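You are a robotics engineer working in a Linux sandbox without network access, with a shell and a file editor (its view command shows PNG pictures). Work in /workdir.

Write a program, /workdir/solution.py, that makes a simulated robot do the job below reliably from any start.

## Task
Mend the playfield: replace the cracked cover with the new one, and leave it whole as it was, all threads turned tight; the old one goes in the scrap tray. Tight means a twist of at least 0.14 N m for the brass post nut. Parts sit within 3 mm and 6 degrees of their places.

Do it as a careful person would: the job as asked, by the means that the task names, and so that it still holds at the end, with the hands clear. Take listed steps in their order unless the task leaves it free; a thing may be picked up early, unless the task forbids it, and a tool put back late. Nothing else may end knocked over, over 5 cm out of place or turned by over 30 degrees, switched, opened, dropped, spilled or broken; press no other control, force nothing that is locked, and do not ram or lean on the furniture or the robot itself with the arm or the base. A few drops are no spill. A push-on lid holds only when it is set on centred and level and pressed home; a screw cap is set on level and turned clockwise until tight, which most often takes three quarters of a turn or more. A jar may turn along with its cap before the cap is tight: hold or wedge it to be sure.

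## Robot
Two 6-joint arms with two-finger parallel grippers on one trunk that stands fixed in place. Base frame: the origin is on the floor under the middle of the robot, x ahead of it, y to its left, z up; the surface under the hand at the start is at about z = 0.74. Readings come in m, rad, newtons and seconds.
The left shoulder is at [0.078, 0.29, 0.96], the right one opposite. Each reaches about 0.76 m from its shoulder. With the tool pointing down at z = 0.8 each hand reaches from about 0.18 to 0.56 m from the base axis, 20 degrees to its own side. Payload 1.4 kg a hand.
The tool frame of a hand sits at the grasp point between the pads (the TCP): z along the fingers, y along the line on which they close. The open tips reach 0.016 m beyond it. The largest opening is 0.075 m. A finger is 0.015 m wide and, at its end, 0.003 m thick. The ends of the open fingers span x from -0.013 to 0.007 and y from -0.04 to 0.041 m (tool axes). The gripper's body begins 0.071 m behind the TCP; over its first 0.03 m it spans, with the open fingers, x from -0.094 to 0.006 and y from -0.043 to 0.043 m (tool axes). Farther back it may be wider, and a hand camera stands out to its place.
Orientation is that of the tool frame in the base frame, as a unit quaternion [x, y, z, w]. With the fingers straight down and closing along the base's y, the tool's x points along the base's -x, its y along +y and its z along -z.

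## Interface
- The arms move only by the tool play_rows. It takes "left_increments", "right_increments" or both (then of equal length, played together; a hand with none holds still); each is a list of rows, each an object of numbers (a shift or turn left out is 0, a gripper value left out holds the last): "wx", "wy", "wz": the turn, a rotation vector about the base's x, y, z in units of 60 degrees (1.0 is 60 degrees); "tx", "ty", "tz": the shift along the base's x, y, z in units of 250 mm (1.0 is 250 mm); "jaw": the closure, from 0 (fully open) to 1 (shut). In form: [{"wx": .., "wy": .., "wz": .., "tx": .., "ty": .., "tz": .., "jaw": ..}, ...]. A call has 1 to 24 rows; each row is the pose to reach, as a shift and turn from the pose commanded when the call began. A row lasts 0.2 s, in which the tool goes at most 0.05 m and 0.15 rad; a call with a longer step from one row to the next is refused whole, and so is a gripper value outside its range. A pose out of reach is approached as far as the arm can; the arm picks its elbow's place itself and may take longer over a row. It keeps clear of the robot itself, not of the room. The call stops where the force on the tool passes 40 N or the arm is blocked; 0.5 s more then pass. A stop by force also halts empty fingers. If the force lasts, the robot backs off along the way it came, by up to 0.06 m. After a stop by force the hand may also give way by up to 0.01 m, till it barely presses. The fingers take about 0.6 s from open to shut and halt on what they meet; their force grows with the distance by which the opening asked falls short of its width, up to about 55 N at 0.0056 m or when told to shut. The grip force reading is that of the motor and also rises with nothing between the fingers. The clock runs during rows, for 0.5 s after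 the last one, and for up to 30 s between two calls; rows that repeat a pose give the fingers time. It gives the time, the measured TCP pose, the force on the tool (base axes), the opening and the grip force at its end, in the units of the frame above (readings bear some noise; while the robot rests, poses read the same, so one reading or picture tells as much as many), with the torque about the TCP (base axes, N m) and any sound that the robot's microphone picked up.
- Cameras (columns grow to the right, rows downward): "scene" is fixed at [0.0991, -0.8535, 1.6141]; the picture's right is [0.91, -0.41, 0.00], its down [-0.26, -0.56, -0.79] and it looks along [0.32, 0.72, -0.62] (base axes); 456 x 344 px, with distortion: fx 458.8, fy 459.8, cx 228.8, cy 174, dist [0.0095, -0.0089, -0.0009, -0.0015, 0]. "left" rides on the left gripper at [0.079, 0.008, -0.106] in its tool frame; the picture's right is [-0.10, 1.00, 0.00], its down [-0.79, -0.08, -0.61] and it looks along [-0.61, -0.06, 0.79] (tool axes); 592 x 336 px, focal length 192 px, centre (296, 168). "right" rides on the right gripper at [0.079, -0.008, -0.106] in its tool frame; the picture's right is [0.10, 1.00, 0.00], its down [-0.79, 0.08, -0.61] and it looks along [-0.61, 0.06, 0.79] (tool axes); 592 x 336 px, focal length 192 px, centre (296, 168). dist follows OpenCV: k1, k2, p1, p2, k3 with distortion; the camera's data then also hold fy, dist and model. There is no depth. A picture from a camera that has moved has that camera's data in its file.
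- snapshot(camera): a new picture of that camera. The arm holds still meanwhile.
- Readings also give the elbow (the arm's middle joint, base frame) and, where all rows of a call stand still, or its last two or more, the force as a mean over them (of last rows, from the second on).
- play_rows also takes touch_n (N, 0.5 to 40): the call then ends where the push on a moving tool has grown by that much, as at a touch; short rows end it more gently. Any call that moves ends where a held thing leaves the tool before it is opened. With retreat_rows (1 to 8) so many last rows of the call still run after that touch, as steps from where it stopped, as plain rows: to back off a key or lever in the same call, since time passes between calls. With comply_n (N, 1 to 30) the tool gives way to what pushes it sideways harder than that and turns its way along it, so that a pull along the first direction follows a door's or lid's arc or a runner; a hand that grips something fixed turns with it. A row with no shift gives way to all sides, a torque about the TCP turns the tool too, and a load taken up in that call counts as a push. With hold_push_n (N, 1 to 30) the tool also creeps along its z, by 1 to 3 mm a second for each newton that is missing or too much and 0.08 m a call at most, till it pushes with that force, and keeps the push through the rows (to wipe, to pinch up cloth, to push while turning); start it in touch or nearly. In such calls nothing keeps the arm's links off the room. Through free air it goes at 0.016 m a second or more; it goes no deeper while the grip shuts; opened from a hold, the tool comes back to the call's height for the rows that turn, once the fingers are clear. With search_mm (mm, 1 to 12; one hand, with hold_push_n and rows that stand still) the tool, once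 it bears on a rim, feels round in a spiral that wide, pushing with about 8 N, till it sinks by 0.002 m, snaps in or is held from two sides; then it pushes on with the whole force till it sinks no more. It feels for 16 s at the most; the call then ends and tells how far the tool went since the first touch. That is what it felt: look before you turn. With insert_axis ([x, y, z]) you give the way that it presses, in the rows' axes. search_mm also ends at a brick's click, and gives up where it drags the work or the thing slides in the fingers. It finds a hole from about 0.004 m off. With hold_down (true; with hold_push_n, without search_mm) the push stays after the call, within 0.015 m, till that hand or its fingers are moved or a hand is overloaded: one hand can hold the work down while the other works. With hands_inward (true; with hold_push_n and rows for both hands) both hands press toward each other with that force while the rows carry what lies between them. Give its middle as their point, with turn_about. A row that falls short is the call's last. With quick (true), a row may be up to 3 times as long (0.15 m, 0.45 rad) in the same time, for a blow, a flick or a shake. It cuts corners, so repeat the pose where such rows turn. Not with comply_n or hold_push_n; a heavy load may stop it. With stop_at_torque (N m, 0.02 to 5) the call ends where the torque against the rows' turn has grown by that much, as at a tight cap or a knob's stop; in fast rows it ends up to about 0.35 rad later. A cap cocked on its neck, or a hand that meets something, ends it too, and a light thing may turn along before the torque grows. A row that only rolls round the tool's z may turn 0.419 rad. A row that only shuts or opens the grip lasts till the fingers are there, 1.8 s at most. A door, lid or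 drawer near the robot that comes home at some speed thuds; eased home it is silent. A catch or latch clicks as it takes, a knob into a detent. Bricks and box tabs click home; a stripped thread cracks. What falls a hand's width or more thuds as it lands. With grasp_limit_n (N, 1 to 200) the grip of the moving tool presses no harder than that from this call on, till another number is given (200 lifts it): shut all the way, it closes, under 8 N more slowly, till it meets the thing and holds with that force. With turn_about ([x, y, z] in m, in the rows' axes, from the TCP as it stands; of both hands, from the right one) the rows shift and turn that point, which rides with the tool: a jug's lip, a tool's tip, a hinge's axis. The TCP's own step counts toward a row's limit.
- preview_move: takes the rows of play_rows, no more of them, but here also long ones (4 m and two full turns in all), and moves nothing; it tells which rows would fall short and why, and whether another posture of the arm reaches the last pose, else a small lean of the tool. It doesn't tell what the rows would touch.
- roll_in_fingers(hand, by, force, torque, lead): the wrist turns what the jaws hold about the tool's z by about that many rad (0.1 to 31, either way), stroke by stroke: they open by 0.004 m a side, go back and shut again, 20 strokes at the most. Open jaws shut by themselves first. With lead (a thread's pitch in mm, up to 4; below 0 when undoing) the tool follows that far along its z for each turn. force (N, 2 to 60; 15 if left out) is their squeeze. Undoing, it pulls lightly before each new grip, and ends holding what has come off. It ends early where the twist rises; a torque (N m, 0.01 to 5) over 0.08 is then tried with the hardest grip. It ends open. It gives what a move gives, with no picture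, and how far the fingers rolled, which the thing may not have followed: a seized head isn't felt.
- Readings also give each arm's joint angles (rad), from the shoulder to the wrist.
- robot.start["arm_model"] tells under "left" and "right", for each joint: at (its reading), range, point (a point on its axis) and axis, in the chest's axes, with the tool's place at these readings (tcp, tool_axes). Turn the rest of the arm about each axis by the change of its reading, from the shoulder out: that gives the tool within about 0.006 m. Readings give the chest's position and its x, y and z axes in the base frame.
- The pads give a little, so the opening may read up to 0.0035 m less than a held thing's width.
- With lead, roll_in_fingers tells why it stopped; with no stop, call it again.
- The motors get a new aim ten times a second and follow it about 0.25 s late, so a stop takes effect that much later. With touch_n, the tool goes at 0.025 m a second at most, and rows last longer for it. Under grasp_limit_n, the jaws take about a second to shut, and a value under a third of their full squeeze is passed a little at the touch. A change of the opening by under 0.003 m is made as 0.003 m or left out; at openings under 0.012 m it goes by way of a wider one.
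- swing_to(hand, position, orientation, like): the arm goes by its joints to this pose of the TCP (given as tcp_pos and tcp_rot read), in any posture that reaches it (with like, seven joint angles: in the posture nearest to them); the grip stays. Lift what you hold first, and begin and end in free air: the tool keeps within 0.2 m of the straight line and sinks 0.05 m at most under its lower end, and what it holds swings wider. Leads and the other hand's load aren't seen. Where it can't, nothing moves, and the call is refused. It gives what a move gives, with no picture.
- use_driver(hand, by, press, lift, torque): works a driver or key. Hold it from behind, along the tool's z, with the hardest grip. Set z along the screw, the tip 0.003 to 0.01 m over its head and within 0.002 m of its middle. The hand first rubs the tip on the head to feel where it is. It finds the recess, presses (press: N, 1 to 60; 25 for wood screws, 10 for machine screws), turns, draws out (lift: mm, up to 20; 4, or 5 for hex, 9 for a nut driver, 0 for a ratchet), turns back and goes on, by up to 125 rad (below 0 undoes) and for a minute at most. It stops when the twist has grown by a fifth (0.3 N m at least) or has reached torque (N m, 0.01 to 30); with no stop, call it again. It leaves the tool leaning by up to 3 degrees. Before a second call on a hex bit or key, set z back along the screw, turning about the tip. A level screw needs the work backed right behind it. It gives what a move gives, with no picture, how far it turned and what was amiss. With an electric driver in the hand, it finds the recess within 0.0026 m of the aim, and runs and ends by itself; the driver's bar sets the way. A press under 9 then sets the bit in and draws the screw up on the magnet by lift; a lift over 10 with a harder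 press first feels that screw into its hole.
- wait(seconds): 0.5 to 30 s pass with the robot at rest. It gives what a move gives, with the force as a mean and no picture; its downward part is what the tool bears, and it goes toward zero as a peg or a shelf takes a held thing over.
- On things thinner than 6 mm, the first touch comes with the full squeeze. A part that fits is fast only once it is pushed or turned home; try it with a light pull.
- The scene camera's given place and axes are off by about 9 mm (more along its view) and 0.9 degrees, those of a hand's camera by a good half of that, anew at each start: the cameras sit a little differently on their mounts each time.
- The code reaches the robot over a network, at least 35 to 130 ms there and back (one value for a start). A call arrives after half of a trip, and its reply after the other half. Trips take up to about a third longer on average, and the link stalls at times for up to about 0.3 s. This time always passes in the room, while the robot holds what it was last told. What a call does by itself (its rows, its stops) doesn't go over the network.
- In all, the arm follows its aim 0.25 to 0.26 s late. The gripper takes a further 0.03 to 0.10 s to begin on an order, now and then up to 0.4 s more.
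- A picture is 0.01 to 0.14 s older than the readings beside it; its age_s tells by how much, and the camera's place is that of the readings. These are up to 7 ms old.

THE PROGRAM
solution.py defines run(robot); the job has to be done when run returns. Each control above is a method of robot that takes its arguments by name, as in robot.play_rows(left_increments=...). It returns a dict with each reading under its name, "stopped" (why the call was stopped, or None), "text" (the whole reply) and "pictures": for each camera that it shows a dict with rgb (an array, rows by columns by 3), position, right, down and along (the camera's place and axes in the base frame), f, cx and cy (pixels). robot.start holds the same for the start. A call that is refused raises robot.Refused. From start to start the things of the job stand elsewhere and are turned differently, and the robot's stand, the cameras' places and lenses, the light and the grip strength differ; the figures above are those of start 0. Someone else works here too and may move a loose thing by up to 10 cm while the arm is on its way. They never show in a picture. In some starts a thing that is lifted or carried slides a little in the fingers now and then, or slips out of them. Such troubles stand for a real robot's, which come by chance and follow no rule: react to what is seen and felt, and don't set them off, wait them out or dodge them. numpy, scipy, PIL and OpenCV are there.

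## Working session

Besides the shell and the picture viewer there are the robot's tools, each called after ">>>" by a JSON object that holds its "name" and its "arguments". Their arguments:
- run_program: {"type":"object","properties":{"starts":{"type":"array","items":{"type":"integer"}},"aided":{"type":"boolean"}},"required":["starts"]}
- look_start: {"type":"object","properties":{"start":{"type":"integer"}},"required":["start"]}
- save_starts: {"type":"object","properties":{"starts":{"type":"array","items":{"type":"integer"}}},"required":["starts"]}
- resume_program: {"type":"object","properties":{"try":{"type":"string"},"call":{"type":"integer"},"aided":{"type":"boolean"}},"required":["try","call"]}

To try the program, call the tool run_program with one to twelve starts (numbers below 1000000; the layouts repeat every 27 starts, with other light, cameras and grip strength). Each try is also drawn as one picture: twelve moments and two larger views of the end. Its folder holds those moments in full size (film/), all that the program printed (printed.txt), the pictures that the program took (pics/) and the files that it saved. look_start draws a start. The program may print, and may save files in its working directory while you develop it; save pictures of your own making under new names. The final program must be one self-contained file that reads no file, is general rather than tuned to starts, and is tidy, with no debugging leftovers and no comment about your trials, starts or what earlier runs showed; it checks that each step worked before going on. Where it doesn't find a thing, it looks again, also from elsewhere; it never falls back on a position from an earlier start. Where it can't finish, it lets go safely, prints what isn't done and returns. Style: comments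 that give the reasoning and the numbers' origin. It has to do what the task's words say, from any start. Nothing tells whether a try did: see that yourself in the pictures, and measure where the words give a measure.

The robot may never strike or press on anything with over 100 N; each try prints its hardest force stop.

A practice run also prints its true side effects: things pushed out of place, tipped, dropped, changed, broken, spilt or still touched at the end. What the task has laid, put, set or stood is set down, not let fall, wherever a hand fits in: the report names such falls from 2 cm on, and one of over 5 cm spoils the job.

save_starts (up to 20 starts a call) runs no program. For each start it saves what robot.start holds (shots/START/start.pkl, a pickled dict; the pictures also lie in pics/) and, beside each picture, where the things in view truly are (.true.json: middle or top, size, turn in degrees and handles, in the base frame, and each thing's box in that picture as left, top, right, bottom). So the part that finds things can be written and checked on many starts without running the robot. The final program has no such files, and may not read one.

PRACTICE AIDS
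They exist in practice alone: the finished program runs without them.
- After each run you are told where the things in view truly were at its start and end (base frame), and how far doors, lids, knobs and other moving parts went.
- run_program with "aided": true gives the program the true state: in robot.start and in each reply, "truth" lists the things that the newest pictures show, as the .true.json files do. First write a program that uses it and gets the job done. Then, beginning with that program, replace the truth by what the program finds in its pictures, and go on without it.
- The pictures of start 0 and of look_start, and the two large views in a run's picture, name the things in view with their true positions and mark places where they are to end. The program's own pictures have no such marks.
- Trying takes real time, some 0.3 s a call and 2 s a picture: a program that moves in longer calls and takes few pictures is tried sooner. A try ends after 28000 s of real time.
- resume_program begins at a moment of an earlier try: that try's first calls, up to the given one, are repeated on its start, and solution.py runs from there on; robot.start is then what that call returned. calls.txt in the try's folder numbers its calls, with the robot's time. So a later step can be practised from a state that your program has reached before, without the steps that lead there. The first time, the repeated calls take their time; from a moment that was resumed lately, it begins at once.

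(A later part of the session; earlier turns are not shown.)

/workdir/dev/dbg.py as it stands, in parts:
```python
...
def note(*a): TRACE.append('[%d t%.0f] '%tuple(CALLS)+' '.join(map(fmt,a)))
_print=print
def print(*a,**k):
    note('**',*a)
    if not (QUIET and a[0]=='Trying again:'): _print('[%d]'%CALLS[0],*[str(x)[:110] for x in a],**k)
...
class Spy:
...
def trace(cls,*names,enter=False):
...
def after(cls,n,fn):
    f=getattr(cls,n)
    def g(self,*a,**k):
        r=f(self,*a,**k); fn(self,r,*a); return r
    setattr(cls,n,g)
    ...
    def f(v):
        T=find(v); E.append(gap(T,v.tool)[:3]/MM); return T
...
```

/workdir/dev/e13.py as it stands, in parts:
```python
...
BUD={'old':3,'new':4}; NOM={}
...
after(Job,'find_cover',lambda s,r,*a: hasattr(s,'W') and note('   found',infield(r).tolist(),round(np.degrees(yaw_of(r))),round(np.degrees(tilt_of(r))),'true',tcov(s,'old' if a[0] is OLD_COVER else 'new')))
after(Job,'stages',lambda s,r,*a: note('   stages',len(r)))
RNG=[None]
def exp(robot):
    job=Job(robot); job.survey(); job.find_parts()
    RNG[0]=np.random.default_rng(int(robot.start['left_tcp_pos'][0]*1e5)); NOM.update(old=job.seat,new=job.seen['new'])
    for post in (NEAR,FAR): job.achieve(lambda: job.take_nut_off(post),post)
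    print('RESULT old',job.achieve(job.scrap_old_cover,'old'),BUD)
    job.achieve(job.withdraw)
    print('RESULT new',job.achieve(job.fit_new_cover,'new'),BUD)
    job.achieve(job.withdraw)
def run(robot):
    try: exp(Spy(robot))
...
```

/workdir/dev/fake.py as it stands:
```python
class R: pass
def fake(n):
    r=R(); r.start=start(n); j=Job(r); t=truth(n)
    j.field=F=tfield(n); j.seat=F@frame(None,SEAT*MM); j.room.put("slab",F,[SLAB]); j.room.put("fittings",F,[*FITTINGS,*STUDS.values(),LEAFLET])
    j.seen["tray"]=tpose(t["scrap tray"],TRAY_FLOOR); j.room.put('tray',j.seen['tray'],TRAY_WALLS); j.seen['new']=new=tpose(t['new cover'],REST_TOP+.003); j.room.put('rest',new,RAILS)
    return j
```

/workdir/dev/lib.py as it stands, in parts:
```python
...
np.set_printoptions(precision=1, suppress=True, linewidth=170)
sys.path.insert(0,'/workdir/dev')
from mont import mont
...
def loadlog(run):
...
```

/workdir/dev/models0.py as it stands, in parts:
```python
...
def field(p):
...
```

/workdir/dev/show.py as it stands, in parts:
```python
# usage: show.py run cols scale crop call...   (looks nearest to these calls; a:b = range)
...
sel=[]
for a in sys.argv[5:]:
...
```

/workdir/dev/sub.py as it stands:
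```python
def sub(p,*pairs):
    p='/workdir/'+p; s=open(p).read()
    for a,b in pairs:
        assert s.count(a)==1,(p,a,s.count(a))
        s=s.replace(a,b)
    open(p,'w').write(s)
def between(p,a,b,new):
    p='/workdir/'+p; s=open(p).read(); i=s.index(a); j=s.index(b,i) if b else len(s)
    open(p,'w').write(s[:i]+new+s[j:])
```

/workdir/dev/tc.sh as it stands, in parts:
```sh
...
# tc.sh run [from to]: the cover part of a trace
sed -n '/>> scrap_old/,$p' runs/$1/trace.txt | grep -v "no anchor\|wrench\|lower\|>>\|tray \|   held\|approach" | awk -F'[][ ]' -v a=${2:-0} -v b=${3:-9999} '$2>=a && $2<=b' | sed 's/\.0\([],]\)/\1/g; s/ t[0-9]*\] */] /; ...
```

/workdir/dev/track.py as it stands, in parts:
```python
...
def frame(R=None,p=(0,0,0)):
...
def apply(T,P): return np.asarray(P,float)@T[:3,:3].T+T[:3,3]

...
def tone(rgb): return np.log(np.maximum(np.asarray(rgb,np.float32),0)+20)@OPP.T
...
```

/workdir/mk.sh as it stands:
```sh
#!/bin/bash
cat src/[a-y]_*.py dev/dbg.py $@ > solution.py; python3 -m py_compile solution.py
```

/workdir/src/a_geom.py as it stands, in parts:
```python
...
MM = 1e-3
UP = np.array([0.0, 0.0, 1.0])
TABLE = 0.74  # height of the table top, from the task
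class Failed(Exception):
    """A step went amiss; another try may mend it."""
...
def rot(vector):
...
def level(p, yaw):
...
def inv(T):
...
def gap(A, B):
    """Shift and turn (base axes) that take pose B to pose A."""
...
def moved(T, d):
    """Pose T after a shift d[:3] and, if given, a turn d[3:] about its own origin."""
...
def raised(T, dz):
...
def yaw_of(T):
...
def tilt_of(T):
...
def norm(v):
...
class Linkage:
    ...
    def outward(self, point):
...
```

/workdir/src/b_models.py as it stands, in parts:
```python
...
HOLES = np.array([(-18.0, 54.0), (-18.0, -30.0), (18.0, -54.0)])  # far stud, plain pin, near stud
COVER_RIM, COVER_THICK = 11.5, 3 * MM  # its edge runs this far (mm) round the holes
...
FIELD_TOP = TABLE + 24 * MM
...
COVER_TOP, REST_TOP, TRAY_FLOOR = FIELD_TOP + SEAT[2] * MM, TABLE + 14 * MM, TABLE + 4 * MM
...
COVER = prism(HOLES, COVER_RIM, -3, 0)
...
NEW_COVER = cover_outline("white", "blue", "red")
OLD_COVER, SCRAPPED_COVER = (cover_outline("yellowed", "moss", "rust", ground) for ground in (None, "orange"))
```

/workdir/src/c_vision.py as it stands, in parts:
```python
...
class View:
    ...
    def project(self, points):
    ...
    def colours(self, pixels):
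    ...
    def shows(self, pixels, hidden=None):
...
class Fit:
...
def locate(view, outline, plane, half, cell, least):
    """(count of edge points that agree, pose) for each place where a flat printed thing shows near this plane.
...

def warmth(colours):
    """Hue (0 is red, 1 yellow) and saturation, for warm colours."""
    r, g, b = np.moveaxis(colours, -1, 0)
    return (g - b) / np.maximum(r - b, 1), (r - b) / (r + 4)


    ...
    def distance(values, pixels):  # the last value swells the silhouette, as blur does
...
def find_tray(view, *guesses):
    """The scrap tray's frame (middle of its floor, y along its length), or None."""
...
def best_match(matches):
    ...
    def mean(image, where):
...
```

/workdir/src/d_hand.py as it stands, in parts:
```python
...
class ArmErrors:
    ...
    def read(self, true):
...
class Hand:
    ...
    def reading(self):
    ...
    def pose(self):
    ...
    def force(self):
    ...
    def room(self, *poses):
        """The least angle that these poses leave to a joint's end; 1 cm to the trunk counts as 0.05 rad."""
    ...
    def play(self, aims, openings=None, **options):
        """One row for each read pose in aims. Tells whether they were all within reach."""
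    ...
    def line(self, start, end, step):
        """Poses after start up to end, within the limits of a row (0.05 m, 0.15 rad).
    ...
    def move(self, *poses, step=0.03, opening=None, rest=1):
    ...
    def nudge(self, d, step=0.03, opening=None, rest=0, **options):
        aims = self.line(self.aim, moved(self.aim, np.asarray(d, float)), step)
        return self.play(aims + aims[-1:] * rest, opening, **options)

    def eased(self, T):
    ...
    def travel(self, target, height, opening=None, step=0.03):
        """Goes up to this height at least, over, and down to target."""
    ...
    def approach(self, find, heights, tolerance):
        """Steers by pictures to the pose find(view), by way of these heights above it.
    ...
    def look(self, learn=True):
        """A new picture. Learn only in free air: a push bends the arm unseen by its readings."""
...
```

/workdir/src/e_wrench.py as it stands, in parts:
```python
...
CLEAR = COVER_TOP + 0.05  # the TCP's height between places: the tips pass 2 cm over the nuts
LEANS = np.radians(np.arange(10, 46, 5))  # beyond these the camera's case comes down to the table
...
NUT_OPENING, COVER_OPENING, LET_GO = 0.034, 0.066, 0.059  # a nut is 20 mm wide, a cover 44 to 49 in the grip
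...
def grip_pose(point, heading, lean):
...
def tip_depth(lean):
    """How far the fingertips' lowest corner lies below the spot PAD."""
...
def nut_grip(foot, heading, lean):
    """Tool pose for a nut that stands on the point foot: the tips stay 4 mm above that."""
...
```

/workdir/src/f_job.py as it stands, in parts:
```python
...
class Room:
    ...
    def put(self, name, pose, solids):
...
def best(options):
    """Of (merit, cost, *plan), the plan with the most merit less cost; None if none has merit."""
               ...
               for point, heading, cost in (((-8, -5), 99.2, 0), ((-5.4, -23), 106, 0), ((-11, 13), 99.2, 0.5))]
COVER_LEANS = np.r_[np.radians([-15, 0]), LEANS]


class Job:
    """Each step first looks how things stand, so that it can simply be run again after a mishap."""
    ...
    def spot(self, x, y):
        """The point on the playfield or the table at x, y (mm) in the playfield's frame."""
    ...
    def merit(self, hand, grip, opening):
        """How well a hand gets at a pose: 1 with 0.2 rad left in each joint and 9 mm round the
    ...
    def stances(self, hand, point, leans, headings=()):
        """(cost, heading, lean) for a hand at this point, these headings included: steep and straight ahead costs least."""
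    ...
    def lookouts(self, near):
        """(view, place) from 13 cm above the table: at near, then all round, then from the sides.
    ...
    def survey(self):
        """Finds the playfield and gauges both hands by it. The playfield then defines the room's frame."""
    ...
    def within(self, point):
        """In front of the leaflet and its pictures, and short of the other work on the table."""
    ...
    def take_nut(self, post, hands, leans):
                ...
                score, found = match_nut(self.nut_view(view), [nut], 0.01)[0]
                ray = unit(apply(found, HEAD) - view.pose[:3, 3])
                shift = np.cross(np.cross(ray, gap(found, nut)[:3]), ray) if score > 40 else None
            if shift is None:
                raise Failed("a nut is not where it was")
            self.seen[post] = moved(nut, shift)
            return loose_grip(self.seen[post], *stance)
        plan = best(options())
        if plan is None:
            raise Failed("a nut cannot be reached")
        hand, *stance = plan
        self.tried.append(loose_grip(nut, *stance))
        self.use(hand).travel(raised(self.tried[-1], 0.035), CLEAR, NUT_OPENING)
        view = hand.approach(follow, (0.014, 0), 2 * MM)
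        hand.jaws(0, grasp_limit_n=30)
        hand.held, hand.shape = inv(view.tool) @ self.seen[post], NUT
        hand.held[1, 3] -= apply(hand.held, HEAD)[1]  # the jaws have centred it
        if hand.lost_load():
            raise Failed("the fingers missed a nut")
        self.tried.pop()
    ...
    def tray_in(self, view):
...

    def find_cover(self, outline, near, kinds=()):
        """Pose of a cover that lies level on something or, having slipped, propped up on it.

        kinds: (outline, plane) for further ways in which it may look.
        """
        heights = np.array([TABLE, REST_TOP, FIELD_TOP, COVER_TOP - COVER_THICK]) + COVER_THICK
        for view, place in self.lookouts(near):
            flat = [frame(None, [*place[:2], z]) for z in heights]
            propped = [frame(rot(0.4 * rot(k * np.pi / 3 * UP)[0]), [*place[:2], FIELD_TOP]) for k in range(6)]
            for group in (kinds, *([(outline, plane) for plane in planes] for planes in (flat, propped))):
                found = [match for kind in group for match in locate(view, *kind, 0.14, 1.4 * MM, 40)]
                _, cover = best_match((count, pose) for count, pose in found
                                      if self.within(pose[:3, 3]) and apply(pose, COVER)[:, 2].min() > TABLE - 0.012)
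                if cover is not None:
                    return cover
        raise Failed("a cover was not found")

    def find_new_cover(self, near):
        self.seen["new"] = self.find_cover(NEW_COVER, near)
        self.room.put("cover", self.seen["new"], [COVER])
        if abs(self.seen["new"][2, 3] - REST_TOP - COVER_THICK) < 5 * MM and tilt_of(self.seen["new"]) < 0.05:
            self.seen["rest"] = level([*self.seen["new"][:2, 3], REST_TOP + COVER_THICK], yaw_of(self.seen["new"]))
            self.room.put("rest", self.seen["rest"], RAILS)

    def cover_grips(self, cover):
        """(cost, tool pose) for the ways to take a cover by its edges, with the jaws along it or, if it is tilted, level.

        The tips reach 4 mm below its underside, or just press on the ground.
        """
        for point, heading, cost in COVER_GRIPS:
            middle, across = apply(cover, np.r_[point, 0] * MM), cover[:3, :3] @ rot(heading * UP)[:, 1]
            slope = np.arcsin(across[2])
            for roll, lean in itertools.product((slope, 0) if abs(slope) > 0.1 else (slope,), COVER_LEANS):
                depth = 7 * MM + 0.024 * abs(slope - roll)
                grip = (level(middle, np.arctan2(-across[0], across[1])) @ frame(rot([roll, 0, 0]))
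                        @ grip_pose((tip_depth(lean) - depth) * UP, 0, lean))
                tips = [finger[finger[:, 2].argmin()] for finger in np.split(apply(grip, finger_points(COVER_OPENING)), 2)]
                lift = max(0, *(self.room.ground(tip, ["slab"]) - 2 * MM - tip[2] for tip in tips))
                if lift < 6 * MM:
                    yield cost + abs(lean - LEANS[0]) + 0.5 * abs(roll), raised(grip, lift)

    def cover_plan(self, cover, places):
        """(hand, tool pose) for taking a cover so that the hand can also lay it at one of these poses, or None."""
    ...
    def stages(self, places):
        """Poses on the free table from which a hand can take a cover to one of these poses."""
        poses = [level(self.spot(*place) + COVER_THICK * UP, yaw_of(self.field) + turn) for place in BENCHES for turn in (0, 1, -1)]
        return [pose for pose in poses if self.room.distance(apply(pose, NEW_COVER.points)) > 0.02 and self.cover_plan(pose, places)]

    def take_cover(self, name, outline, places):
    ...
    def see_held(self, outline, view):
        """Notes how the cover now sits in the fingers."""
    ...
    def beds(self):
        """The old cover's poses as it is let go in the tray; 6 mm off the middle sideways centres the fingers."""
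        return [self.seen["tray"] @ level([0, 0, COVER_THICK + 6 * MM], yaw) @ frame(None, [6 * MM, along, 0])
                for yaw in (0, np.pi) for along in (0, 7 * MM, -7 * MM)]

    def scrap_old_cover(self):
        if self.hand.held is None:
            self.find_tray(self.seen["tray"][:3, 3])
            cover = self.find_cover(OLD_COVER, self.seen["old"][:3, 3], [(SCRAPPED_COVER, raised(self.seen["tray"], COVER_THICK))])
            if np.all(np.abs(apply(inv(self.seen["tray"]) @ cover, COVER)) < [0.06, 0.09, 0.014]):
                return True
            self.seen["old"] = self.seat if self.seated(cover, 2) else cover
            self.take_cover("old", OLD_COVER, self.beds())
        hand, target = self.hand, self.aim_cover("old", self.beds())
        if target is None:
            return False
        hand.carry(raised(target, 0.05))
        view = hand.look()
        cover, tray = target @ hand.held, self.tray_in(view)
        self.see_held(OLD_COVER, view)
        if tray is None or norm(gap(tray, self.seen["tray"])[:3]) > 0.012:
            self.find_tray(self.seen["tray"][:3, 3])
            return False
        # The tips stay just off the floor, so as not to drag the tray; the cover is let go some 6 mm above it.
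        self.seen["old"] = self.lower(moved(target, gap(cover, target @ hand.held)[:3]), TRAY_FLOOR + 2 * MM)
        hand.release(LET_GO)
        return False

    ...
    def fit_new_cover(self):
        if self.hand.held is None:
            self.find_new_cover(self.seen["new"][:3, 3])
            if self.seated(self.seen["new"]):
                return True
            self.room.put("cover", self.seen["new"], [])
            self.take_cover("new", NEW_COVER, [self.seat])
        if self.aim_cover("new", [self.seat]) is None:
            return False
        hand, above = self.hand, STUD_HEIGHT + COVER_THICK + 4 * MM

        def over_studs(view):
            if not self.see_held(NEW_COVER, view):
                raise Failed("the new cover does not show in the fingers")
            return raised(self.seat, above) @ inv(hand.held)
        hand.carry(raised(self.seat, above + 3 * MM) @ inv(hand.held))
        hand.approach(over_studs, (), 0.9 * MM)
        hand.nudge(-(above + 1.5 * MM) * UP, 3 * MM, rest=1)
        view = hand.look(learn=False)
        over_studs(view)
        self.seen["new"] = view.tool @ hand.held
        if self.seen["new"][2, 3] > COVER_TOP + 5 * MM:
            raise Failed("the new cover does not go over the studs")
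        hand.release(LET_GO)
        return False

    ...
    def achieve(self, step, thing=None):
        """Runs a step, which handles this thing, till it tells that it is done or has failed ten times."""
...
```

```bash
cd /workdir && cat > /tmp/ed.py <<'EOF'
import sys; sys.path.insert(0,'/workdir/dev')
from sub import *
sub('src/c_vision.py',
('''def warmth(colours):
''','''def looks_new(view, cover):
    """The two covers have one shape and print, but only the new one's border is blue."""
    pixels = view.project(apply(cover, NEW_COVER.points + 2 * MM * NEW_COVER.normals))
    return np.percentile(tone(view.colours(pixels[None, view.shows(pixels)]))[..., 2], 25) < -0.12


def warmth(colours):
'''))
between('src/f_job.py','    def find_cover(self','    def find_new_cover','''    def find_cover(self, outline, near, kinds=()):
        """Pose of a cover that lies level on something or, having slipped, face down or propped up.

        kinds: (outline, plane) for further ways in which it may look.
        """
        ways = [(np.eye(3), z + COVER_THICK) for z in (TABLE, REST_TOP, FIELD_TOP, COVER_TOP - COVER_THICK)]
        ways += [(FACE_DOWN[:3, :3], z) for z in (TABLE, FIELD_TOP)]
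        ways += [(rot(0.45 * rot(k * np.pi / 3 * UP)[0]), FIELD_TOP) for k in range(6)]
        for view, place in self.lookouts(near):
            planes = [(outline, frame(R, [*place[:2], z])) for R, z in ways]
            _, cover = best_match((count, pose) for kind in [*kinds, *planes] for count, pose in locate(view, *kind, 0.14, 1.4 * MM, 40)
                                  if self.within(pose[:3, 3]) and apply(pose, COVER)[:, 2].min() > TABLE - 0.012
                                  and looks_new(view, pose) == (outline is NEW_COVER))
            if cover is not None:
                return cover
        raise Failed("a cover was not found")

''')
sub('src/f_job.py',
('''COVER_LEANS = np.r_[np.radians([-15, 0]), LEANS]
''','''COVER_LEANS = np.r_[np.radians([-15, 0]), LEANS]
FACE_DOWN = np.diag([-1.0, 1.0, -1.0, 1.0])
'''),
('''            middle, across = apply(cover, np.r_[point, 0] * MM), cover[:3, :3] @ rot(heading * UP)[:, 1]
''','''            middle, across = apply(cover, np.r_[point, -1.5] * MM), cover[:3, :3] @ rot(heading * UP)[:, 1]
'''),
('depth = 7 * MM + 0.024','depth = 5.5 * MM + 0.024'),
('''        return [pose for pose in poses if self.room.distance(apply(pose, NEW_COVER.points)) > 0.02 and self.cover_plan(pose, places)]
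''','''        poses = [pose @ FACE_DOWN if places[0][2, 2] < 0 else pose for pose in poses]
        return [pose for pose in poses if self.room.distance(apply(pose, NEW_COVER.points)) > 0.02 and self.cover_plan(pose, places)]

    def drag_cover(self, cover):
        """Draws a cover 6 cm toward the most room, with the shut fingers' tips pressed 4 mm (8 N) into its face."""
        middle, edges = apply(cover, np.r_[HOLES.mean(0), 0] * MM), apply(raised(cover, 9 * MM), NEW_COVER.points)

        def options():
            for hand, way in itertools.product(self.hands, np.arange(12) * np.pi / 6):
                shift = 0.06 * rot(way * UP)[:, 0]
                free = np.mean([min(self.room.distance(edges + part * shift), 0.012) for part in (0.25, 0.5, 1)])
                for cost, heading, lean in self.stances(hand, middle, LEANS[::2]):
                    grip = grip_pose(middle + (tip_depth(lean) - 4 * MM) * UP, heading, lean)
                    yield min(self.merit(hand, T, 0) for T in (grip, moved(grip, shift))), cost - 300 * free, hand, grip, shift
        plan = best(options())
        if plan:
            hand, grip, shift = plan
            self.use(hand).travel(raised(grip, 0.035), CLEAR, 0)
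            hand.approach(lambda view: grip, (0.014, 0), 4 * MM)
            hand.nudge(shift, 6 * MM, rest=1, touch_n=20)
            hand.nudge(0.015 * UP)
'''),
('''        if plan is None:
            raise Failed("a cover cannot be reached")
''','''        if plan is None:
            self.drag_cover(cover)
            raise Failed("the fingers did not fit round a cover")
'''),
('''        return [self.seen["tray"] @ level([0, 0, COVER_THICK + 6 * MM], yaw) @ frame(None, [6 * MM, along, 0])
''','''        way_up = FACE_DOWN if self.seen["old"][2, 2] < 0 else np.eye(4)
        return [self.seen["tray"] @ level([0, 0, COVER_THICK + 6 * MM], yaw) @ way_up @ frame(None, [6 * MM, along, 0])
'''),
('''        cover, tray = target @ hand.held, self.tray_in(view)
        self.see_held(OLD_COVER, view)
        if tray is None or norm(gap(tray, self.seen["tray"])[:3]) > 0.012:
            self.find_tray(self.seen["tray"][:3, 3])
            return False
''','''        cover, tray, before = target @ hand.held, self.tray_in(view), self.seen["tray"]
        self.see_held(OLD_COVER, view)
        if tray is None or norm(gap(tray, before)[:3]) > 0.012:
            self.find_tray(before[:3, 3])
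            if norm(gap(self.seen["tray"], before)[:3]) > 0.012:
                return False
'''),
('''            self.room.put("cover", self.seen["new"], [])
''','''            if self.seen["new"][2, 2] < 0:
                raise Failed("the new cover lies face down")
            self.room.put("cover", self.seen["new"], [])
'''))
sub('dev/e13.py',("after(Job,'stages'","after(Job,'drag_cover',lambda s,r,*a: note('   dragged'))\nafter(Job,'stages'"),
("    print('RESULT new',job.achieve(job.fit_new_cover,'new'),BUD)\n    job.achieve(job.withdraw)\n","    print('RESULT new',job.achieve(job.fit_new_cover,'new'),BUD)\n    job.achieve(job.withdraw)\n"))
EOF
python3 /tmp/ed.py; cat > /tmp/t.py <<'EOF'
exec(open('/workdir/dev/lib.py').read()); exec(open('/workdir/dev/fake.py').read())
import time
L=loadlog('021_start243'); j=fake(0); j.field=L[0]['field']
for c,o in ((196,OLD_COVER),(198,OLD_COVER),(198,NEW_COVER),(272,NEW_COVER),(346,NEW_COVER),(219,NEW_COVER),(219,OLD_COVER)):
    l=min(L,key=lambda l:abs(l['call']-c)); j.lookouts=lambda near:[(l['view'],apply(l['tool'],[-.04,0,.01]))]; t=time.time()
    try: r=j.find_cover(o,None); print(c,apply(inv(j.field),r[:3,3])/MM,np.degrees([yaw_of(r),tilt_of(r)]),'%.0fs'%(time.time()-t))
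    except Failed as e: print(c,e)
j=fake(24); c=j.field@level([-.129,-.052,-.021],np.radians(-6)); t=time.time()
class H(Exception): pass
def use(h): raise H()
j.use=use
import traceback
try: j.drag_cover(c)
except H: f=sys.exc_info()[2].tb_next.tb_frame.f_locals; print(j.field[:3,:3].T@f['shift']/MM, time.time()-t)
EOF
OMP_NUM_THREADS=1 python3 /tmp/t.py; ./mk.sh dev/e13.py
```

```text
196 [-9.8 16.7  9. ] [-80.1  35.4] 13s
198 [-9.8 17.   8.8] [-80.   35.4] 13s
198 [-193.1  -70.2   -5.4] [-78.    0.7] 13s
272 [-149.5  -43.3  -19.7] [ -2.1 178.9] 13s
346 [-147.9  -42.4  -21.5] [-28.7 179.6] 13s
219 [204.8   1.  -17.8] [-78.7   0.6] 13s
219 a cover was not found
[-44.6  40.1   0. ] 2.756563425064087
```

>>> {"name": "run_program", "arguments": {"starts": [240,241,243,244,246,249,253,256], "aided": true}}

```text
start 240: the program ran to its end; ended at 1844 s after 427 calls; force stops 0; side effects: none; picture: runs/022_start240/film.png
truly, at the start (base frame, m): new cover middle [0.249, 0.313, 0.755], turned -70.0 degrees; brass post nut middle [0.472, 0.226, 0.803], turned -78.0 degrees; brass post nut middle [0.374, 0.169, 0.803], turned -78.0 degrees; cracked cover middle [0.423, 0.197, 0.794], turned -78.0 degrees; scrap top [0.465, -0.034, 0.744], turned -78.0 degrees; cover rest middle [0.24, 0.316, 0.747], turned -70.0 degrees; scrap tray middle [0.465, -0.034, 0.752], turned -78.0 degrees; long shooter spring middle [0.502, -0.292, 0.784], turned -78.0 degrees; playfield leaflet middle [0.663, 0.211, 0.873], turned -78.0 degrees
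truly, at the end (base frame, m): new cover middle [0.304, 0.286, 0.769], turned -11.0 degrees; brass post nut middle [0.45, 0.265, 0.772], turned -142.0 degrees; brass post nut middle [0.349, 0.219, 0.772], turned -139.0 degrees; cracked cover middle [0.464, -0.041, 0.745], turned -78.0 degrees; scrap top [0.464, -0.034, 0.744], turned -78.0 degrees; cover rest middle [0.245, 0.319, 0.747], turned -63.0 degrees; shooter rod middle [0.55, -0.527, 0.841], turned -78.0 degrees; brass shooter collar middle [0.522, -0.39, 0.755], turned -78.0 degrees; short barrel spring middle [0.512, -0.341, 0.759], turned -78.0 degrees; long shooter spring middle [0.502, -0.292, 0.784], turned -78.0 degrees; spring peg block middle [0.512, -0.341, 0.75], turned -78.0 degrees; shooter housing middle [0.581, -0.674, 0.762], turned -78.0 degrees
[179] RESULT old True {'old': 0, 'new': 4}
[426] RESULT new False {'old': 0, 'new': 2}

start 241: the program ran to its end; ended at 1023 s after 404 calls; force stops 0; side effects: none; picture: runs/022_start241/film.png
truly, at the start (base frame, m): new cover middle [0.377, 0.345, 0.755], turned -91.0 degrees; brass post nut middle [0.508, 0.19, 0.803], turned -78.0 degrees; brass post nut middle [0.409, 0.133, 0.803], turned -78.0 degrees; cracked cover middle [0.459, 0.162, 0.794], turned -78.0 degrees; scrap top [0.5, -0.07, 0.744], turned -78.0 degrees; cover rest middle [0.37, 0.351, 0.747], turned -91.0 degrees; scrap tray middle [0.5, -0.07, 0.752], turned -78.0 degrees; long shooter spring middle [0.538, -0.327, 0.784], turned -78.0 degrees; playfield leaflet middle [0.698, 0.175, 0.873], turned -78.0 degrees
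truly, at the end (base frame, m): new cover middle [0.459, 0.161, 0.794], turned -79.0 degrees; brass post nut middle [0.484, 0.231, 0.772], turned -127.0 degrees; brass post nut middle [0.357, 0.152, 0.747], turned -122.0 degrees; cracked cover middle [0.483, -0.05, 0.759], turned -40.0 degrees; scrap top [0.5, -0.07, 0.744], turned -78.0 degrees; cover rest middle [0.37, 0.351, 0.747], turned -91.0 degrees; long shooter spring middle [0.538, -0.327, 0.784], turned -78.0 degrees; short barrel spring middle [0.548, -0.376, 0.759], turned -78.0 degrees; brass shooter collar middle [0.558, -0.425, 0.755], turned -78.0 degrees; spring peg block middle [0.548, -0.376, 0.75], turned -78.0 degrees; shooter rod middle [0.586, -0.563, 0.841], turned -78.0 degrees
[280] RESULT old False {'old': 0, 'new': 4}
[403] RESULT new True {'old': 0, 'new': 0}

start 243: the program ran to its end; ended at 2602 s after 656 calls; force stops 0; side effects: none; picture: runs/022_start243/film.png
truly, at the start (base frame, m): new cover middle [0.388, 0.198, 0.755], turned -79.0 degrees; brass post nut middle [0.543, 0.084, 0.803], turned -78.0 degrees; brass post nut middle [0.445, 0.027, 0.803], turned -78.0 degrees; cracked cover middle [0.494, 0.056, 0.794], turned -78.0 degrees; scrap top [0.535, -0.176, 0.744], turned -78.0 degrees; cover rest middle [0.38, 0.202, 0.747], turned -79.0 degrees; scrap tray middle [0.535, -0.176, 0.752], turned -78.0 degrees
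truly, at the end (base frame, m): new cover middle [0.394, 0.122, 0.741], turned -79.0 degrees; brass post nut middle [0.521, 0.123, 0.772], turned -84.0 degrees; brass post nut middle [0.419, 0.075, 0.772], turned -145.0 degrees; cracked cover middle [0.506, 0.035, 0.773], turned -82.0 degrees; scrap top [0.535, -0.176, 0.744], turned -78.0 degrees; cover rest middle [0.364, 0.207, 0.747], turned -82.0 degrees; long shooter spring middle [0.573, -0.434, 0.784], turned -78.0 degrees; short barrel spring middle [0.583, -0.482, 0.759], turned -78.0 degrees; spring peg block middle [0.583, -0.482, 0.75], turned -78.0 degrees; brass shooter collar middle [0.593, -0.531, 0.755], turned -78.0 degrees; shooter rod middle [0.621, -0.669, 0.841], turned -78.0 degrees; scrap tray middle [0.535, -0.176, 0.752], turned -78.0 degrees
[501] RESULT old False {'old': 0, 'new': 4}
[655] RESULT new False {'old': 0, 'new': 0}

start 244: the program ran to its end; ended at 828 s after 309 calls; force stops 0; side effects: none; picture: runs/022_start244/film.png
truly, at the start (base frame, m): new cover middle [0.487, 0.285, 0.755], turned -48.0 degrees; brass post nut middle [0.508, 0.119, 0.803], turned -78.0 degrees; brass post nut middle [0.409, 0.062, 0.803], turned -78.0 degrees; cracked cover middle [0.459, 0.091, 0.794], turned -78.0 degrees; scrap top [0.5, -0.14, 0.744], turned -78.0 degrees; cover rest middle [0.478, 0.284, 0.747], turned -48.0 degrees; scrap tray middle [0.5, -0.14, 0.752], turned -78.0 degrees; playfield leaflet middle [0.698, 0.104, 0.873], turned -78.0 degrees
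truly, at the end (base frame, m): new cover middle [0.458, 0.091, 0.794], turned -79.0 degrees; brass post nut middle [0.475, 0.204, 0.75], turned -107.0 degrees; brass post nut middle [0.383, 0.112, 0.772], turned -145.0 degrees; cracked cover middle [0.5, -0.147, 0.745], turned -78.0 degrees; scrap top [0.499, -0.139, 0.744], turned -78.0 degrees; long shooter spring middle [0.538, -0.398, 0.784], turned -78.0 degrees; cover rest middle [0.481, 0.281, 0.747], turned -49.0 degrees; spring peg block middle [0.548, -0.447, 0.75], turned -78.0 degrees; brass shooter collar middle [0.558, -0.496, 0.755], turned -78.0 degrees; shooter rod middle [0.586, -0.633, 0.841], turned -78.0 degrees; scrap tray middle [0.499, -0.139, 0.752], turned -78.0 degrees
[147] RESULT old True {'old': 0, 'new': 4}
[308] RESULT new True {'old': 0, 'new': 0}

start 246: the program ran to its end; ended at 743 s after 276 calls; force stops 0; side effects: none; picture: runs/022_start246/film.png
truly, at the start (base frame, m): new cover middle [0.491, 0.381, 0.755], turned -66.0 degrees; brass post nut middle [0.543, 0.226, 0.803], turned -78.0 degrees; brass post nut middle [0.445, 0.169, 0.803], turned -78.0 degrees; cracked cover middle [0.494, 0.197, 0.794], turned -78.0 degrees; scrap top [0.535, -0.034, 0.744], turned -78.0 degrees; cover rest middle [0.482, 0.384, 0.747], turned -66.0 degrees; scrap tray middle [0.535, -0.034, 0.752], turned -78.0 degrees
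truly, at the end (base frame, m): new cover middle [0.488, 0.33, 0.755], turned -71.0 degrees; brass post nut middle [0.518, 0.265, 0.772], turned -145.0 degrees; brass post nut middle [0.418, 0.22, 0.772], turned -141.0 degrees; cracked cover middle [0.534, -0.028, 0.745], turned -78.0 degrees; scrap top [0.535, -0.034, 0.744], turned -78.0 degrees; cover rest middle [0.496, 0.368, 0.747], turned -71.0 degrees; long shooter spring middle [0.573, -0.292, 0.784], turned -78.0 degrees; short barrel spring middle [0.583, -0.341, 0.759], turned -78.0 degrees; shooter rod middle [0.621, -0.527, 0.841], turned -78.0 degrees; spring peg block middle [0.583, -0.341, 0.75], turned -78.0 degrees
[125] RESULT old True {'old': 2, 'new': 4}
[272] RESULT new False {'old': 2, 'new': 1}

start 249: the program ran to its end; ended at 891 s after 386 calls; force stops 0; side effects: none; picture: runs/022_start249/film.png
truly, at the start (base frame, m): new cover middle [0.381, 0.187, 0.755], turned -101.0 degrees; brass post nut middle [0.508, 0.049, 0.803], turned -78.0 degrees; brass post nut middle [0.409, -0.008, 0.803], turned -78.0 degrees; cracked cover middle [0.459, 0.02, 0.794], turned -78.0 degrees; scrap top [0.5, -0.211, 0.744], turned -78.0 degrees; cover rest middle [0.375, 0.195, 0.747], turned -101.0 degrees; scrap tray middle [0.5, -0.211, 0.752], turned -78.0 degrees; playfield leaflet middle [0.698, 0.034, 0.873], turned -78.0 degrees
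truly, at the end (base frame, m): new cover middle [0.458, 0.021, 0.794], turned -79.0 degrees; brass post nut middle [0.429, 0.147, 0.747], turned -130.0 degrees; brass post nut middle [0.378, 0.045, 0.772], turned -149.0 degrees; cracked cover middle [0.497, -0.194, 0.745], turned -86.0 degrees; scrap top [0.5, -0.211, 0.744], turned -78.0 degrees; long shooter spring middle [0.538, -0.469, 0.784], turned -78.0 degrees; cover rest middle [0.375, 0.197, 0.747], turned -100.0 degrees; short barrel spring middle [0.548, -0.518, 0.759], turned -78.0 degrees; spring peg block middle [0.548, -0.518, 0.75], turned -78.0 degrees; brass shooter collar middle [0.558, -0.567, 0.755], turned -78.0 degrees; scrap tray middle [0.5, -0.211, 0.752], turned -78.0 degrees; shooter rod middle [0.586, -0.704, 0.841], turned -78.0 degrees
[247] RESULT old True {'old': 1, 'new': 4}
[385] RESULT new True {'old': 1, 'new': 0}

start 253: the program ran to its end; ended at 750 s after 287 calls; force stops 0; side effects: none; picture: runs/022_start253/film.png
truly, at the start (base frame, m): new cover middle [0.518, 0.351, 0.755], turned -56.0 degrees; brass post nut middle [0.579, 0.19, 0.803], turned -78.0 degrees; brass post nut middle [0.48, 0.133, 0.803], turned -78.0 degrees; cracked cover middle [0.529, 0.162, 0.794], turned -78.0 degrees; scrap top [0.571, -0.07, 0.744], turned -78.0 degrees; cover rest middle [0.509, 0.353, 0.747], turned -56.0 degrees; scrap tray middle [0.571, -0.07, 0.752], turned -78.0 degrees
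truly, at the end (base frame, m): 
[212] RESULT old True {'old': 0, 'new': 4}
[286] RESULT new False {'old': 0, 'new': 2}

start 256: the program ran to its end; ended at 684 s after 255 calls; force stops 0; side effects: none; picture: runs/022_start256/film.png
truly, at the start (base frame, m): new cover middle [0.489, 0.161, 0.755], turned -62.0 degrees; brass post nut middle [0.543, 0.013, 0.803], turned -78.0 degrees; brass post nut middle [0.445, -0.044, 0.803], turned -78.0 degrees; cracked cover middle [0.494, -0.015, 0.794], turned -78.0 degrees; scrap top [0.535, -0.247, 0.744], turned -78.0 degrees; cover rest middle [0.48, 0.163, 0.747], turned -62.0 degrees; scrap tray middle [0.535, -0.247, 0.752], turned -78.0 degrees
truly, at the end (base frame, m): new cover middle [0.501, 0.107, 0.741], turned 132.0 degrees; brass post nut middle [0.525, 0.052, 0.772], turned -14.0 degrees; brass post nut middle [0.364, -0.003, 0.747], turned -92.0 degrees; cracked cover middle [0.541, -0.233, 0.745], turned -88.0 degrees; scrap top [0.535, -0.247, 0.744], turned -78.0 degrees; long shooter spring middle [0.573, -0.504, 0.784], turned -78.0 degrees; short barrel spring middle [0.583, -0.553, 0.759], turned -78.0 degrees; spring peg block middle [0.583, -0.553, 0.75], turned -78.0 degrees; brass shooter collar middle [0.593, -0.602, 0.755], turned -78.0 degrees; scrap tray middle [0.535, -0.247, 0.752], turned -78.0 degrees; cover rest middle [0.48, 0.163, 0.747], turned -62.0 degrees
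[180] RESULT old True {'old': 1, 'new': 4}
[254] RESULT new False {'old': 1, 'new': 2}
```

```bash
cd /workdir; cat > dev/tc2.py <<'EOF'
# one line per run: compact story of the cover part
import sys,re
for run in sys.argv[1:]:
    t=open(f'/workdir/runs/{run}/trace.txt').read(); t=t[t.index('>> scrap_old'):]; out=[]
    for l in t.split('\n'):
        m=re.match(r'\[(\d+) t\d+\] +(.*)',l)
        if not m: continue
        c,s=m.groups(); s=s.replace('.0','')
        if s.startswith('found'):
            v=re.findall(r'-?\d+',s); f='F%s(%s,%s,%s|%s)'%(c,*v[:3],v[4])
            if len(v)>9 and (max(abs(int(a)-int(b)) for a,b in zip(v[:3],v[5:8]))>6 or abs(int(v[4])-int(v[9]))>5): f+='!=(%s,%s,%s|%s)'%(*v[5:8],v[9])
            out.append(f)
        elif s.startswith('DROP'): out.append('\n  D%s(%s)'%(s[5],re.findall(r'-?\d+',s)[0]))
        elif s.startswith('take_cover'): out.append('T')
        elif s.startswith('dragged'): out.append('drag')
        elif s.startswith('stages'): out.append('st')
        elif 'RESULT' in s: out.append(s[10:20])
        elif s.startswith('** Try'):
            k=next((k for w,k in (('lost','lost'),('not fit',''),('missed','missed'),('not where','notwhere'),('not get to','noplace'),('not found','notfound'),('studs','studs'),('face down','down'),('not show','noshow'),('reach','reach')) if w in s),s[17:60])
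            if k and not (k=='lost' and out[-1].startswith('\n')): out.append('*'+k)
        elif s.startswith('!!') and 'changed by' in s: out.append('touch')
    print(run[4:],' '.join(out))
EOF
python3 dev/tc2.py $(ls runs | grep ^022) | cut -c1-420
```

```text
start240 F104(-35,6,31|0) T 
  Do(27) F122(30,1,19|15) T 
  Do(155) F156(165,1,-6|25) T F179(206,-1,-19|0) old True { F183(-184,-141,-7|3) T 
  Dn(-163) F199(-164,-119,-8|2) T 
  Dn(-95) F215(-141,-85,-8|29) touch *noplace F229(-142,-86,-8|31) st touch *the left arm stopped: stopped in row 1 (lef F270(-142,-85,-12|28)!=(-147,-92,5|90) *notwhere F318(-142,-86,-9|29)!=(-147,-92,5|90) *notwhere F330(-141,-84,-13|28)!=(-147,-92,5|90) *notwhere F363(-142,-86,-9|28)!=(-147,-92,5|90) *notwhere F412(-142,-85,-12|27)!=(-147,-92,5|90) *notwhere F424(-143,-92,0|31)!=(-147,-92,5|90) *notwhere new False
start241 F106(-35,6,31|0) T 
  Do(84) F126(115,56,2|1) T 
  Do(59) F146(61,13,2|0) T *lost F166(61,6,3|0) *noplace F183(61,6,3|0) touch *noplace F200(61,6,3|0) touch *noplace F216(61,6,3|0) touch *noplace F234(61,6,3|0) touch *noplace F253(61,6,2|0) *missed F270(107,-30,2|0) st drag old False  F284(-231,-37,-8|1) T 
  Dn(-142) F300(-142,-16,-21|0) T 
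  Dn(-194) F318(-159,-23,-22|4) T 
  Dn(-63) F334(-72,-4,19|27) st drag F348(-75,-12,4|0) st drag F362(-98,-39,3|0) T 
  Dn(-72) F380(-93,-11,12|11) T F403(-34,7,31|1) new True {
start243 F132(-35,6,31|0) T 
  Do(-30) F153(-33,4,44|11) T 
  Do(26) F172(34,12,15|16) T 
  Do(-21) F238(-2,8,14|32) *noplace F255(-7,9,10|35) st drag F303(-5,10,13|34) *noplace F363(-5,10,13|33) *noplace F379(-9,10,10|35) st drag F425(-6,13,13|33) *noplace F489(-5,13,14|33)!=(-12,13,9|36) *noplace old False  F505(-194,-68,-10|1) T 
  Dn(-182) F521(-196,-44,-9|0) T 
  Dn(-156) F539(-129,-36,-18|18) st drag F551(-137,-62,-23|0) st drag F565(-120,-95,-22|1) T 
  Dn(-106) F581(-131,-30,-21|1) st drag F595(-121,-42,-23|0) st drag F609(-123,-73,-22|1) st drag F625(-124,-104,-22|1) T 
  Dn(-164) F645(-136,-48,-23|1) st drag new False 
start244 F107(-36,7,30|0) T 
  Do(160) F125(163,1,-7|32) T F147(208,-1,-17|1) old True { F151(-220,73,-7|0) T 
  Dn(-206) F167(-189,62,-6|0) T 
  Dn(-79) F185(-140,5,-21|1) st drag F199(-145,-25,-22|1) T 
  Dn(-66) F215(-65,21,28|17) st drag F227(-76,14,3|1) st drag F241(-123,30,-8|22) st drag F255(-132,17,-4|16) st drag F269(-147,15,-8|16) T 
  Dn(-185) F287(-183,57,-7|1) T F308(-35,5,31|0) new True {
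start246 F107(-35,6,31|0) T 
  Do(196) F125(194,-0,-18|0) old True { F128(-216,40,-7|0) T 
  Dn(-150) F146(-144,33,-21|0) *missed F159(-146,28,-21|0) *missed F172(-119,25,-22|0) st drag F186(-124,-5,-22|0) st drag F200(-129,-37,-21|0) st drag F214(-155,-58,-22|0) T 
  Dn(-84) F230(-130,4,-22|0) st touch drag F246(-136,-36,-21|0) st drag F260(-145,-66,-23|0) T 
  Dn(-163) new False  touch *lost
start249 F207(-35,7,30|1) T 
  Do(95) F225(97,3,2|0) T 
  Do(154) F247(183,1,-19|1) old True { F251(-214,-36,-7|0) T 
  Dn(-143) F267(-140,-16,-21|0) st *the left arm stopped: stopped in row 1 (lef F280(-138,-19,-21|1) st drag F294(-148,17,-21|1) T 
  Dn(-68) F310(-75,9,12|19) st drag F324(-95,25,3|0) T 
  Dn(-69) F344(-87,2,3|1) T 
  Dn(-201) F362(-208,-17,-8|1) T F385(-35,5,32|0) new True {
start253 F132(-36,5,32|0) T *lost F151(37,8,16|16) T 
  Do(86) F171(89,1,3|0) T 
  Do(103) F192(99,2,2|1) T F212(204,1,-19|0) old True { F216(-223,33,-7|1) T 
  Dn(-142) F232(-141,14,-20|1) *noplace F244(-142,15,-21|1) T 
  Dn(-127) F262(-153,19,-21|178) *down F266(-152,18,-20|179) *down F270(-153,19,-21|180) *down F274(-153,19,-22|178) *down F278(-152,18,-20|179) *down F282(-153,19,-22|179) *down F286(-153,19,-22|177) *down new False 
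start256 F140(-35,6,31|0) T 
  Do(103) F158(103,1,2|1) T 
  Do(155) F180(188,9,-19|1) old True { F184(-209,37,-7|1) T 
  Dn(-43) F200(-74,-1,13|16) st drag F214(-79,-45,3|1) T 
  Dn(-157) F230(-153,38,-22|178) *down F234(-153,37,-21|180) *down F238(-154,37,-21|179) *down F242(-153,37,-22|179) *down F246(-153,37,-21|180) *down F250(-154,37,-21|179) *down F254(-153,37,-21|179) *down new False 
```

```bash
cd /workdir && f() { awk -F'[][ ]' -v a=$2 -v b=$3 '$2>=a && $2<=b' runs/022_start$1/trace.txt | grep "approach\|!!\|take_cover\|found" | sed 's/  */ /g; s/play_rows//' | cut -c1-200; echo; }; f 241 146 200; f 249 267 277; f 253 232 241; f 246 146 158; f 243 238 252
```

```text
[146 t384] found [61.0, 13.0, 2.0] -68 0 true [([61.0, 11.0, 2.0], -68, 0)]
[155 t411] approach [ 1.7 0.2 -41.1] [ 0.5 -0.5 -14.5] [ 0.3 -0.7 -2.5] [ 0.2 -0.6 -2.3]
[158 t415] take_cover right lean 30 held [17.3 -9.2 7.7] w 0.036
[159 t418] !!  ['stopped in row 3 (right hand): the held thing left the tool; the commanded pose is now the measured one']
[166 t431] found [61.0, 6.0, 3.0] -40 0 true [([61.0, 5.0, 2.0], -41, 0)]
[174 t454] approach [ -3.4 -2. -42.8] [ -1.1 -2.1 -14.3] [ -0.6 -2.4 -11.4] [ -0.6 -2.4 -11.3]
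[183 t476] found [61.0, 6.0, 3.0] -40 0 true [([61.0, 5.0, 2.0], -41, 0)]
[188 t498] !!  ['stopped in row 3 (left hand): the force on the tool changed by as much as was asked; the commanded pose now lies on the ']
[191 t500] approach [ -3. -1. -43.] [ -1. -1.5 -13.1] [ -0.6 -2.2 -11.1] [ -0.7 -2.1 -11.1]
[200 t521] found [61.0, 6.0, 3.0] -40 0 true [([61.0, 5.0, 2.0], -41, 0)]

[267 t594] found [-140.0, -16.0, -21.0] -80 0 true [([-140.0, -16.0, -23.0], -81, 0)]
[275 t618] approach [ -1.7 -0.6 -43.4] [ 0.2 -1.3 -13.2] [ 0.5 -0.2 -2.3] [ 0.5 -0.2 -2.4]
[276 t623] !!  ['stopped in row 1 (left hand): the held thing left the tool; the commanded pose is now the measured one']

[232 t558] found [-141.0, 14.0, -20.0] -83 1 true [([-141.0, 16.0, -23.0], -83, 0)]
[240 t579] approach [ -0.9 0.3 -43.5] [ 0.2 0.7 -12.6] [-0.4 0.3 -8.2] [-0.4 0.3 -8.2]

[146 t381] found [-144.0, 33.0, -21.0] -72 0 true [([-144.0, 34.0, -23.0], -73, 0)]
[154 t401] approach [ -2.9 0.4 -41.9] [ 0.9 0.3 -13.5] [ 0.7 -0.3 -5.9] [ 0.7 -0.3 -5.7]

[238 t844] found [-2.0, 8.0, 14.0] -78 32 true [([-8.0, 8.0, 9.0], -85, 36)]
[239 t860] !!  ["right hand out of reach, approached as far as the arm can: row 5 (row 5: the arm can't take that pose from this posture;"]
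[249 t868] approach [ 0.5 8.2 -42.8] [ 2.4 -3.1 -12.9] [ -0.5 -0.6 -10.4] [ -0.3 -0.5 -10.3] [-0.1 -1.2 -9.9]
```

```bash
cd /workdir && grep -rhoa "the commanded pose now lies on the.\{0,300\}" runs/*/printed.txt runs/*/*.txt runs/*/states.pkl 2>/dev/null | awk '{print length($0), $0}' | sort -rn | head -2 | cut -c1-420; python3 dev/show.py 022_start241 3 0.9 - 168 172 200 189 185 187
```

```text
314 the commanded pose now lies on the row's line, as far along as the tool got t182 read-aim [0. 0. 0.] [0. 0. 0.] F [-2.7  2.1  0.2] Mz -0.01 w 19.3 g 11.8 stopped in row 3 (left hand): the force on the tool changed by as much as was asked; the commanded pose now lies on the row's line, as far along as the tool got
314 the commanded pose now lies on the row's line, as far along as the tool got t182 read-aim [0. 0. 0.] [0. 0. 0.] F [-2.7  2.1  0.2] Mz -0.01 w 19.3 g 11.8 stopped in row 3 (left hand): the force on the tool changed by as much as was asked; the commanded pose now lies on the row's line, as far along as the tool got
```

View /workdir/v/a.png

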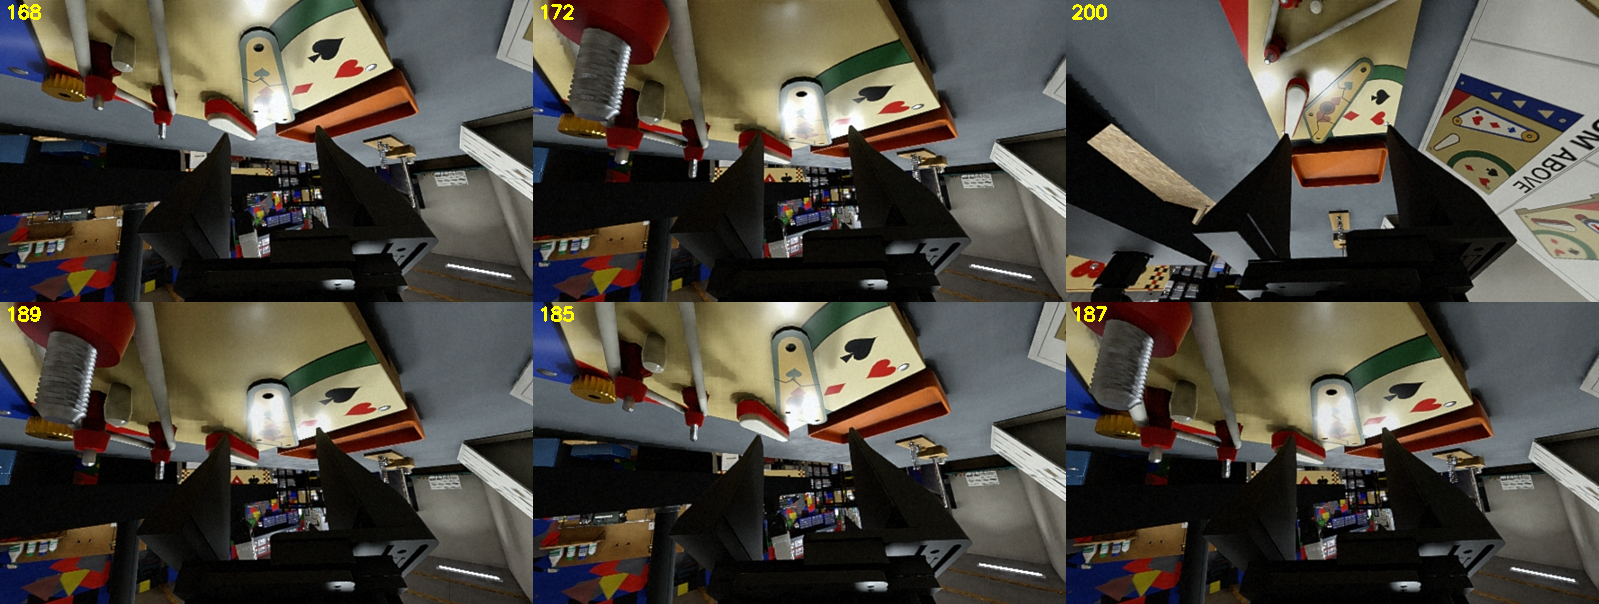

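```bash
cd /workdir && cat > /tmp/ed.py <<'EOF'
import sys; sys.path.insert(0,'/workdir/dev')
from sub import *
sub('src/d_hand.py',
('''        aims = self.line(self.aim, moved(self.aim, np.asarray(d, float)), step)
        return self.play(aims + aims[-1:] * rest, opening, **options)
''','''        start, d = self.aim, np.asarray(d, float)
        aims = self.line(start, moved(start, d), step)
        self.play(aims + aims[-1:] * rest, opening, **options)
        if "on the row's line" in str(self.reply["stopped"]):  # a touch leaves the command abreast of the tool
            self.aim = moved(start, d * np.clip(gap(self.reading(), start)[:3] @ d[:3] / (d[:3] @ d[:3]), 0, 1))
'''))
EOF
python3 /tmp/ed.py; grep -n "nudge" src/*.py | grep "return\|if " ; cat > dev/e14.py <<'EOF'
def run(robot):
    job=Job(Spy(robot)); job.survey(); job.use(job.right); h=job.use(job.left)
    A=nut_grip(job.spot(-100,-140)+.03*UP,h.linkage.outward(job.spot(-100,-140)),.3)
    h.travel(raised(A,.04),CLEAR,NUT_OPENING)
    for k in range(5):
        h.move(raised(A,.04)); h.move(A); _print(k,'lag',gap(h.reading(),h.aim)[:3]/MM,np.degrees(gap(h.reading(),h.aim)[3:]))
        if k: h.nudge([.004*(k-2),0,-.05,0,0,.02*k],.012,rest=1,touch_n=15); _print('   ',str(h.reply['stopped'])[:16],gap(h.reading(),h.aim)[:3]/MM,h.force())
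EOF
./mk.sh dev/e14.py
```

```text
src/f_job.py:132:                return hand.nudge(0.015 * UP, 5 * MM)
```

>>> {"name": "run_program", "arguments": {"starts": [0], "aided": true}}

```text
start 0: the program ran to its end; ended at 36 s after 17 calls; force stops 0; side effects: none; picture: runs/023_start0/film.png
truly, at the start (base frame, m): new cover middle [0.388, 0.198, 0.755], turned -79.0 degrees; brass post nut middle [0.543, 0.084, 0.803], turned -78.0 degrees; brass post nut middle [0.445, 0.027, 0.803], turned -78.0 degrees; cracked cover middle [0.494, 0.056, 0.794], turned -78.0 degrees; scrap top [0.535, -0.176, 0.744], turned -78.0 degrees; cover rest middle [0.38, 0.202, 0.747], turned -79.0 degrees; scrap tray middle [0.535, -0.176, 0.752], turned -78.0 degrees
truly, at the end (base frame, m): new cover middle [0.388, 0.198, 0.755], turned -79.0 degrees; brass post nut middle [0.543, 0.084, 0.803], turned -78.0 degrees; brass post nut middle [0.445, 0.027, 0.803], turned -78.0 degrees; cracked cover middle [0.494, 0.056, 0.794], turned -78.0 degrees; scrap top [0.535, -0.176, 0.744], turned -78.0 degrees; cover rest middle [0.38, 0.202, 0.747], turned -79.0 degrees; scrap tray middle [0.535, -0.176, 0.752], turned -78.0 degrees; long shooter spring middle [0.573, -0.434, 0.784], turned -78.0 degrees; short barrel spring middle [0.583, -0.482, 0.759], turned -78.0 degrees; spring peg block middle [0.583, -0.482, 0.75], turned -78.0 degrees; brass shooter collar middle [0.593, -0.531, 0.755], turned -78.0 degrees; playfield leaflet middle [0.734, 0.069, 0.873], turned -78.0 degrees; shooter rod middle [0.621, -0.669, 0.841], turned -78.0 degrees
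0 lag [-0.5 -0.5  0.2] [0.3 0.  0.4]
1 lag [-0.6  0.7  2.3] [0.3 0.  0.4]
    stopped in row 5 [-0.1  2.2  0. ] [-3.1  2.4  3.9]
2 lag [0.7 0.1 0.2] [-0.   0.   0.5]
    stopped in row 5 [-1.5  0.   0. ] [ 1.8 -1.4  3.4]
3 lag [-0.7  1.   0.9] [-0.1  0.3  0.7]
    stopped in row 5 [-1.5 -0.6 -0.1] [ 2.7 -1.3  2.9]
4 lag [1.1 0.9 0.6] [ 0.1 -0.   1.1]
    stopped in row 5 [-1.2 -1.1 -0.2] [ 3.4 -2.4  1.6]
```

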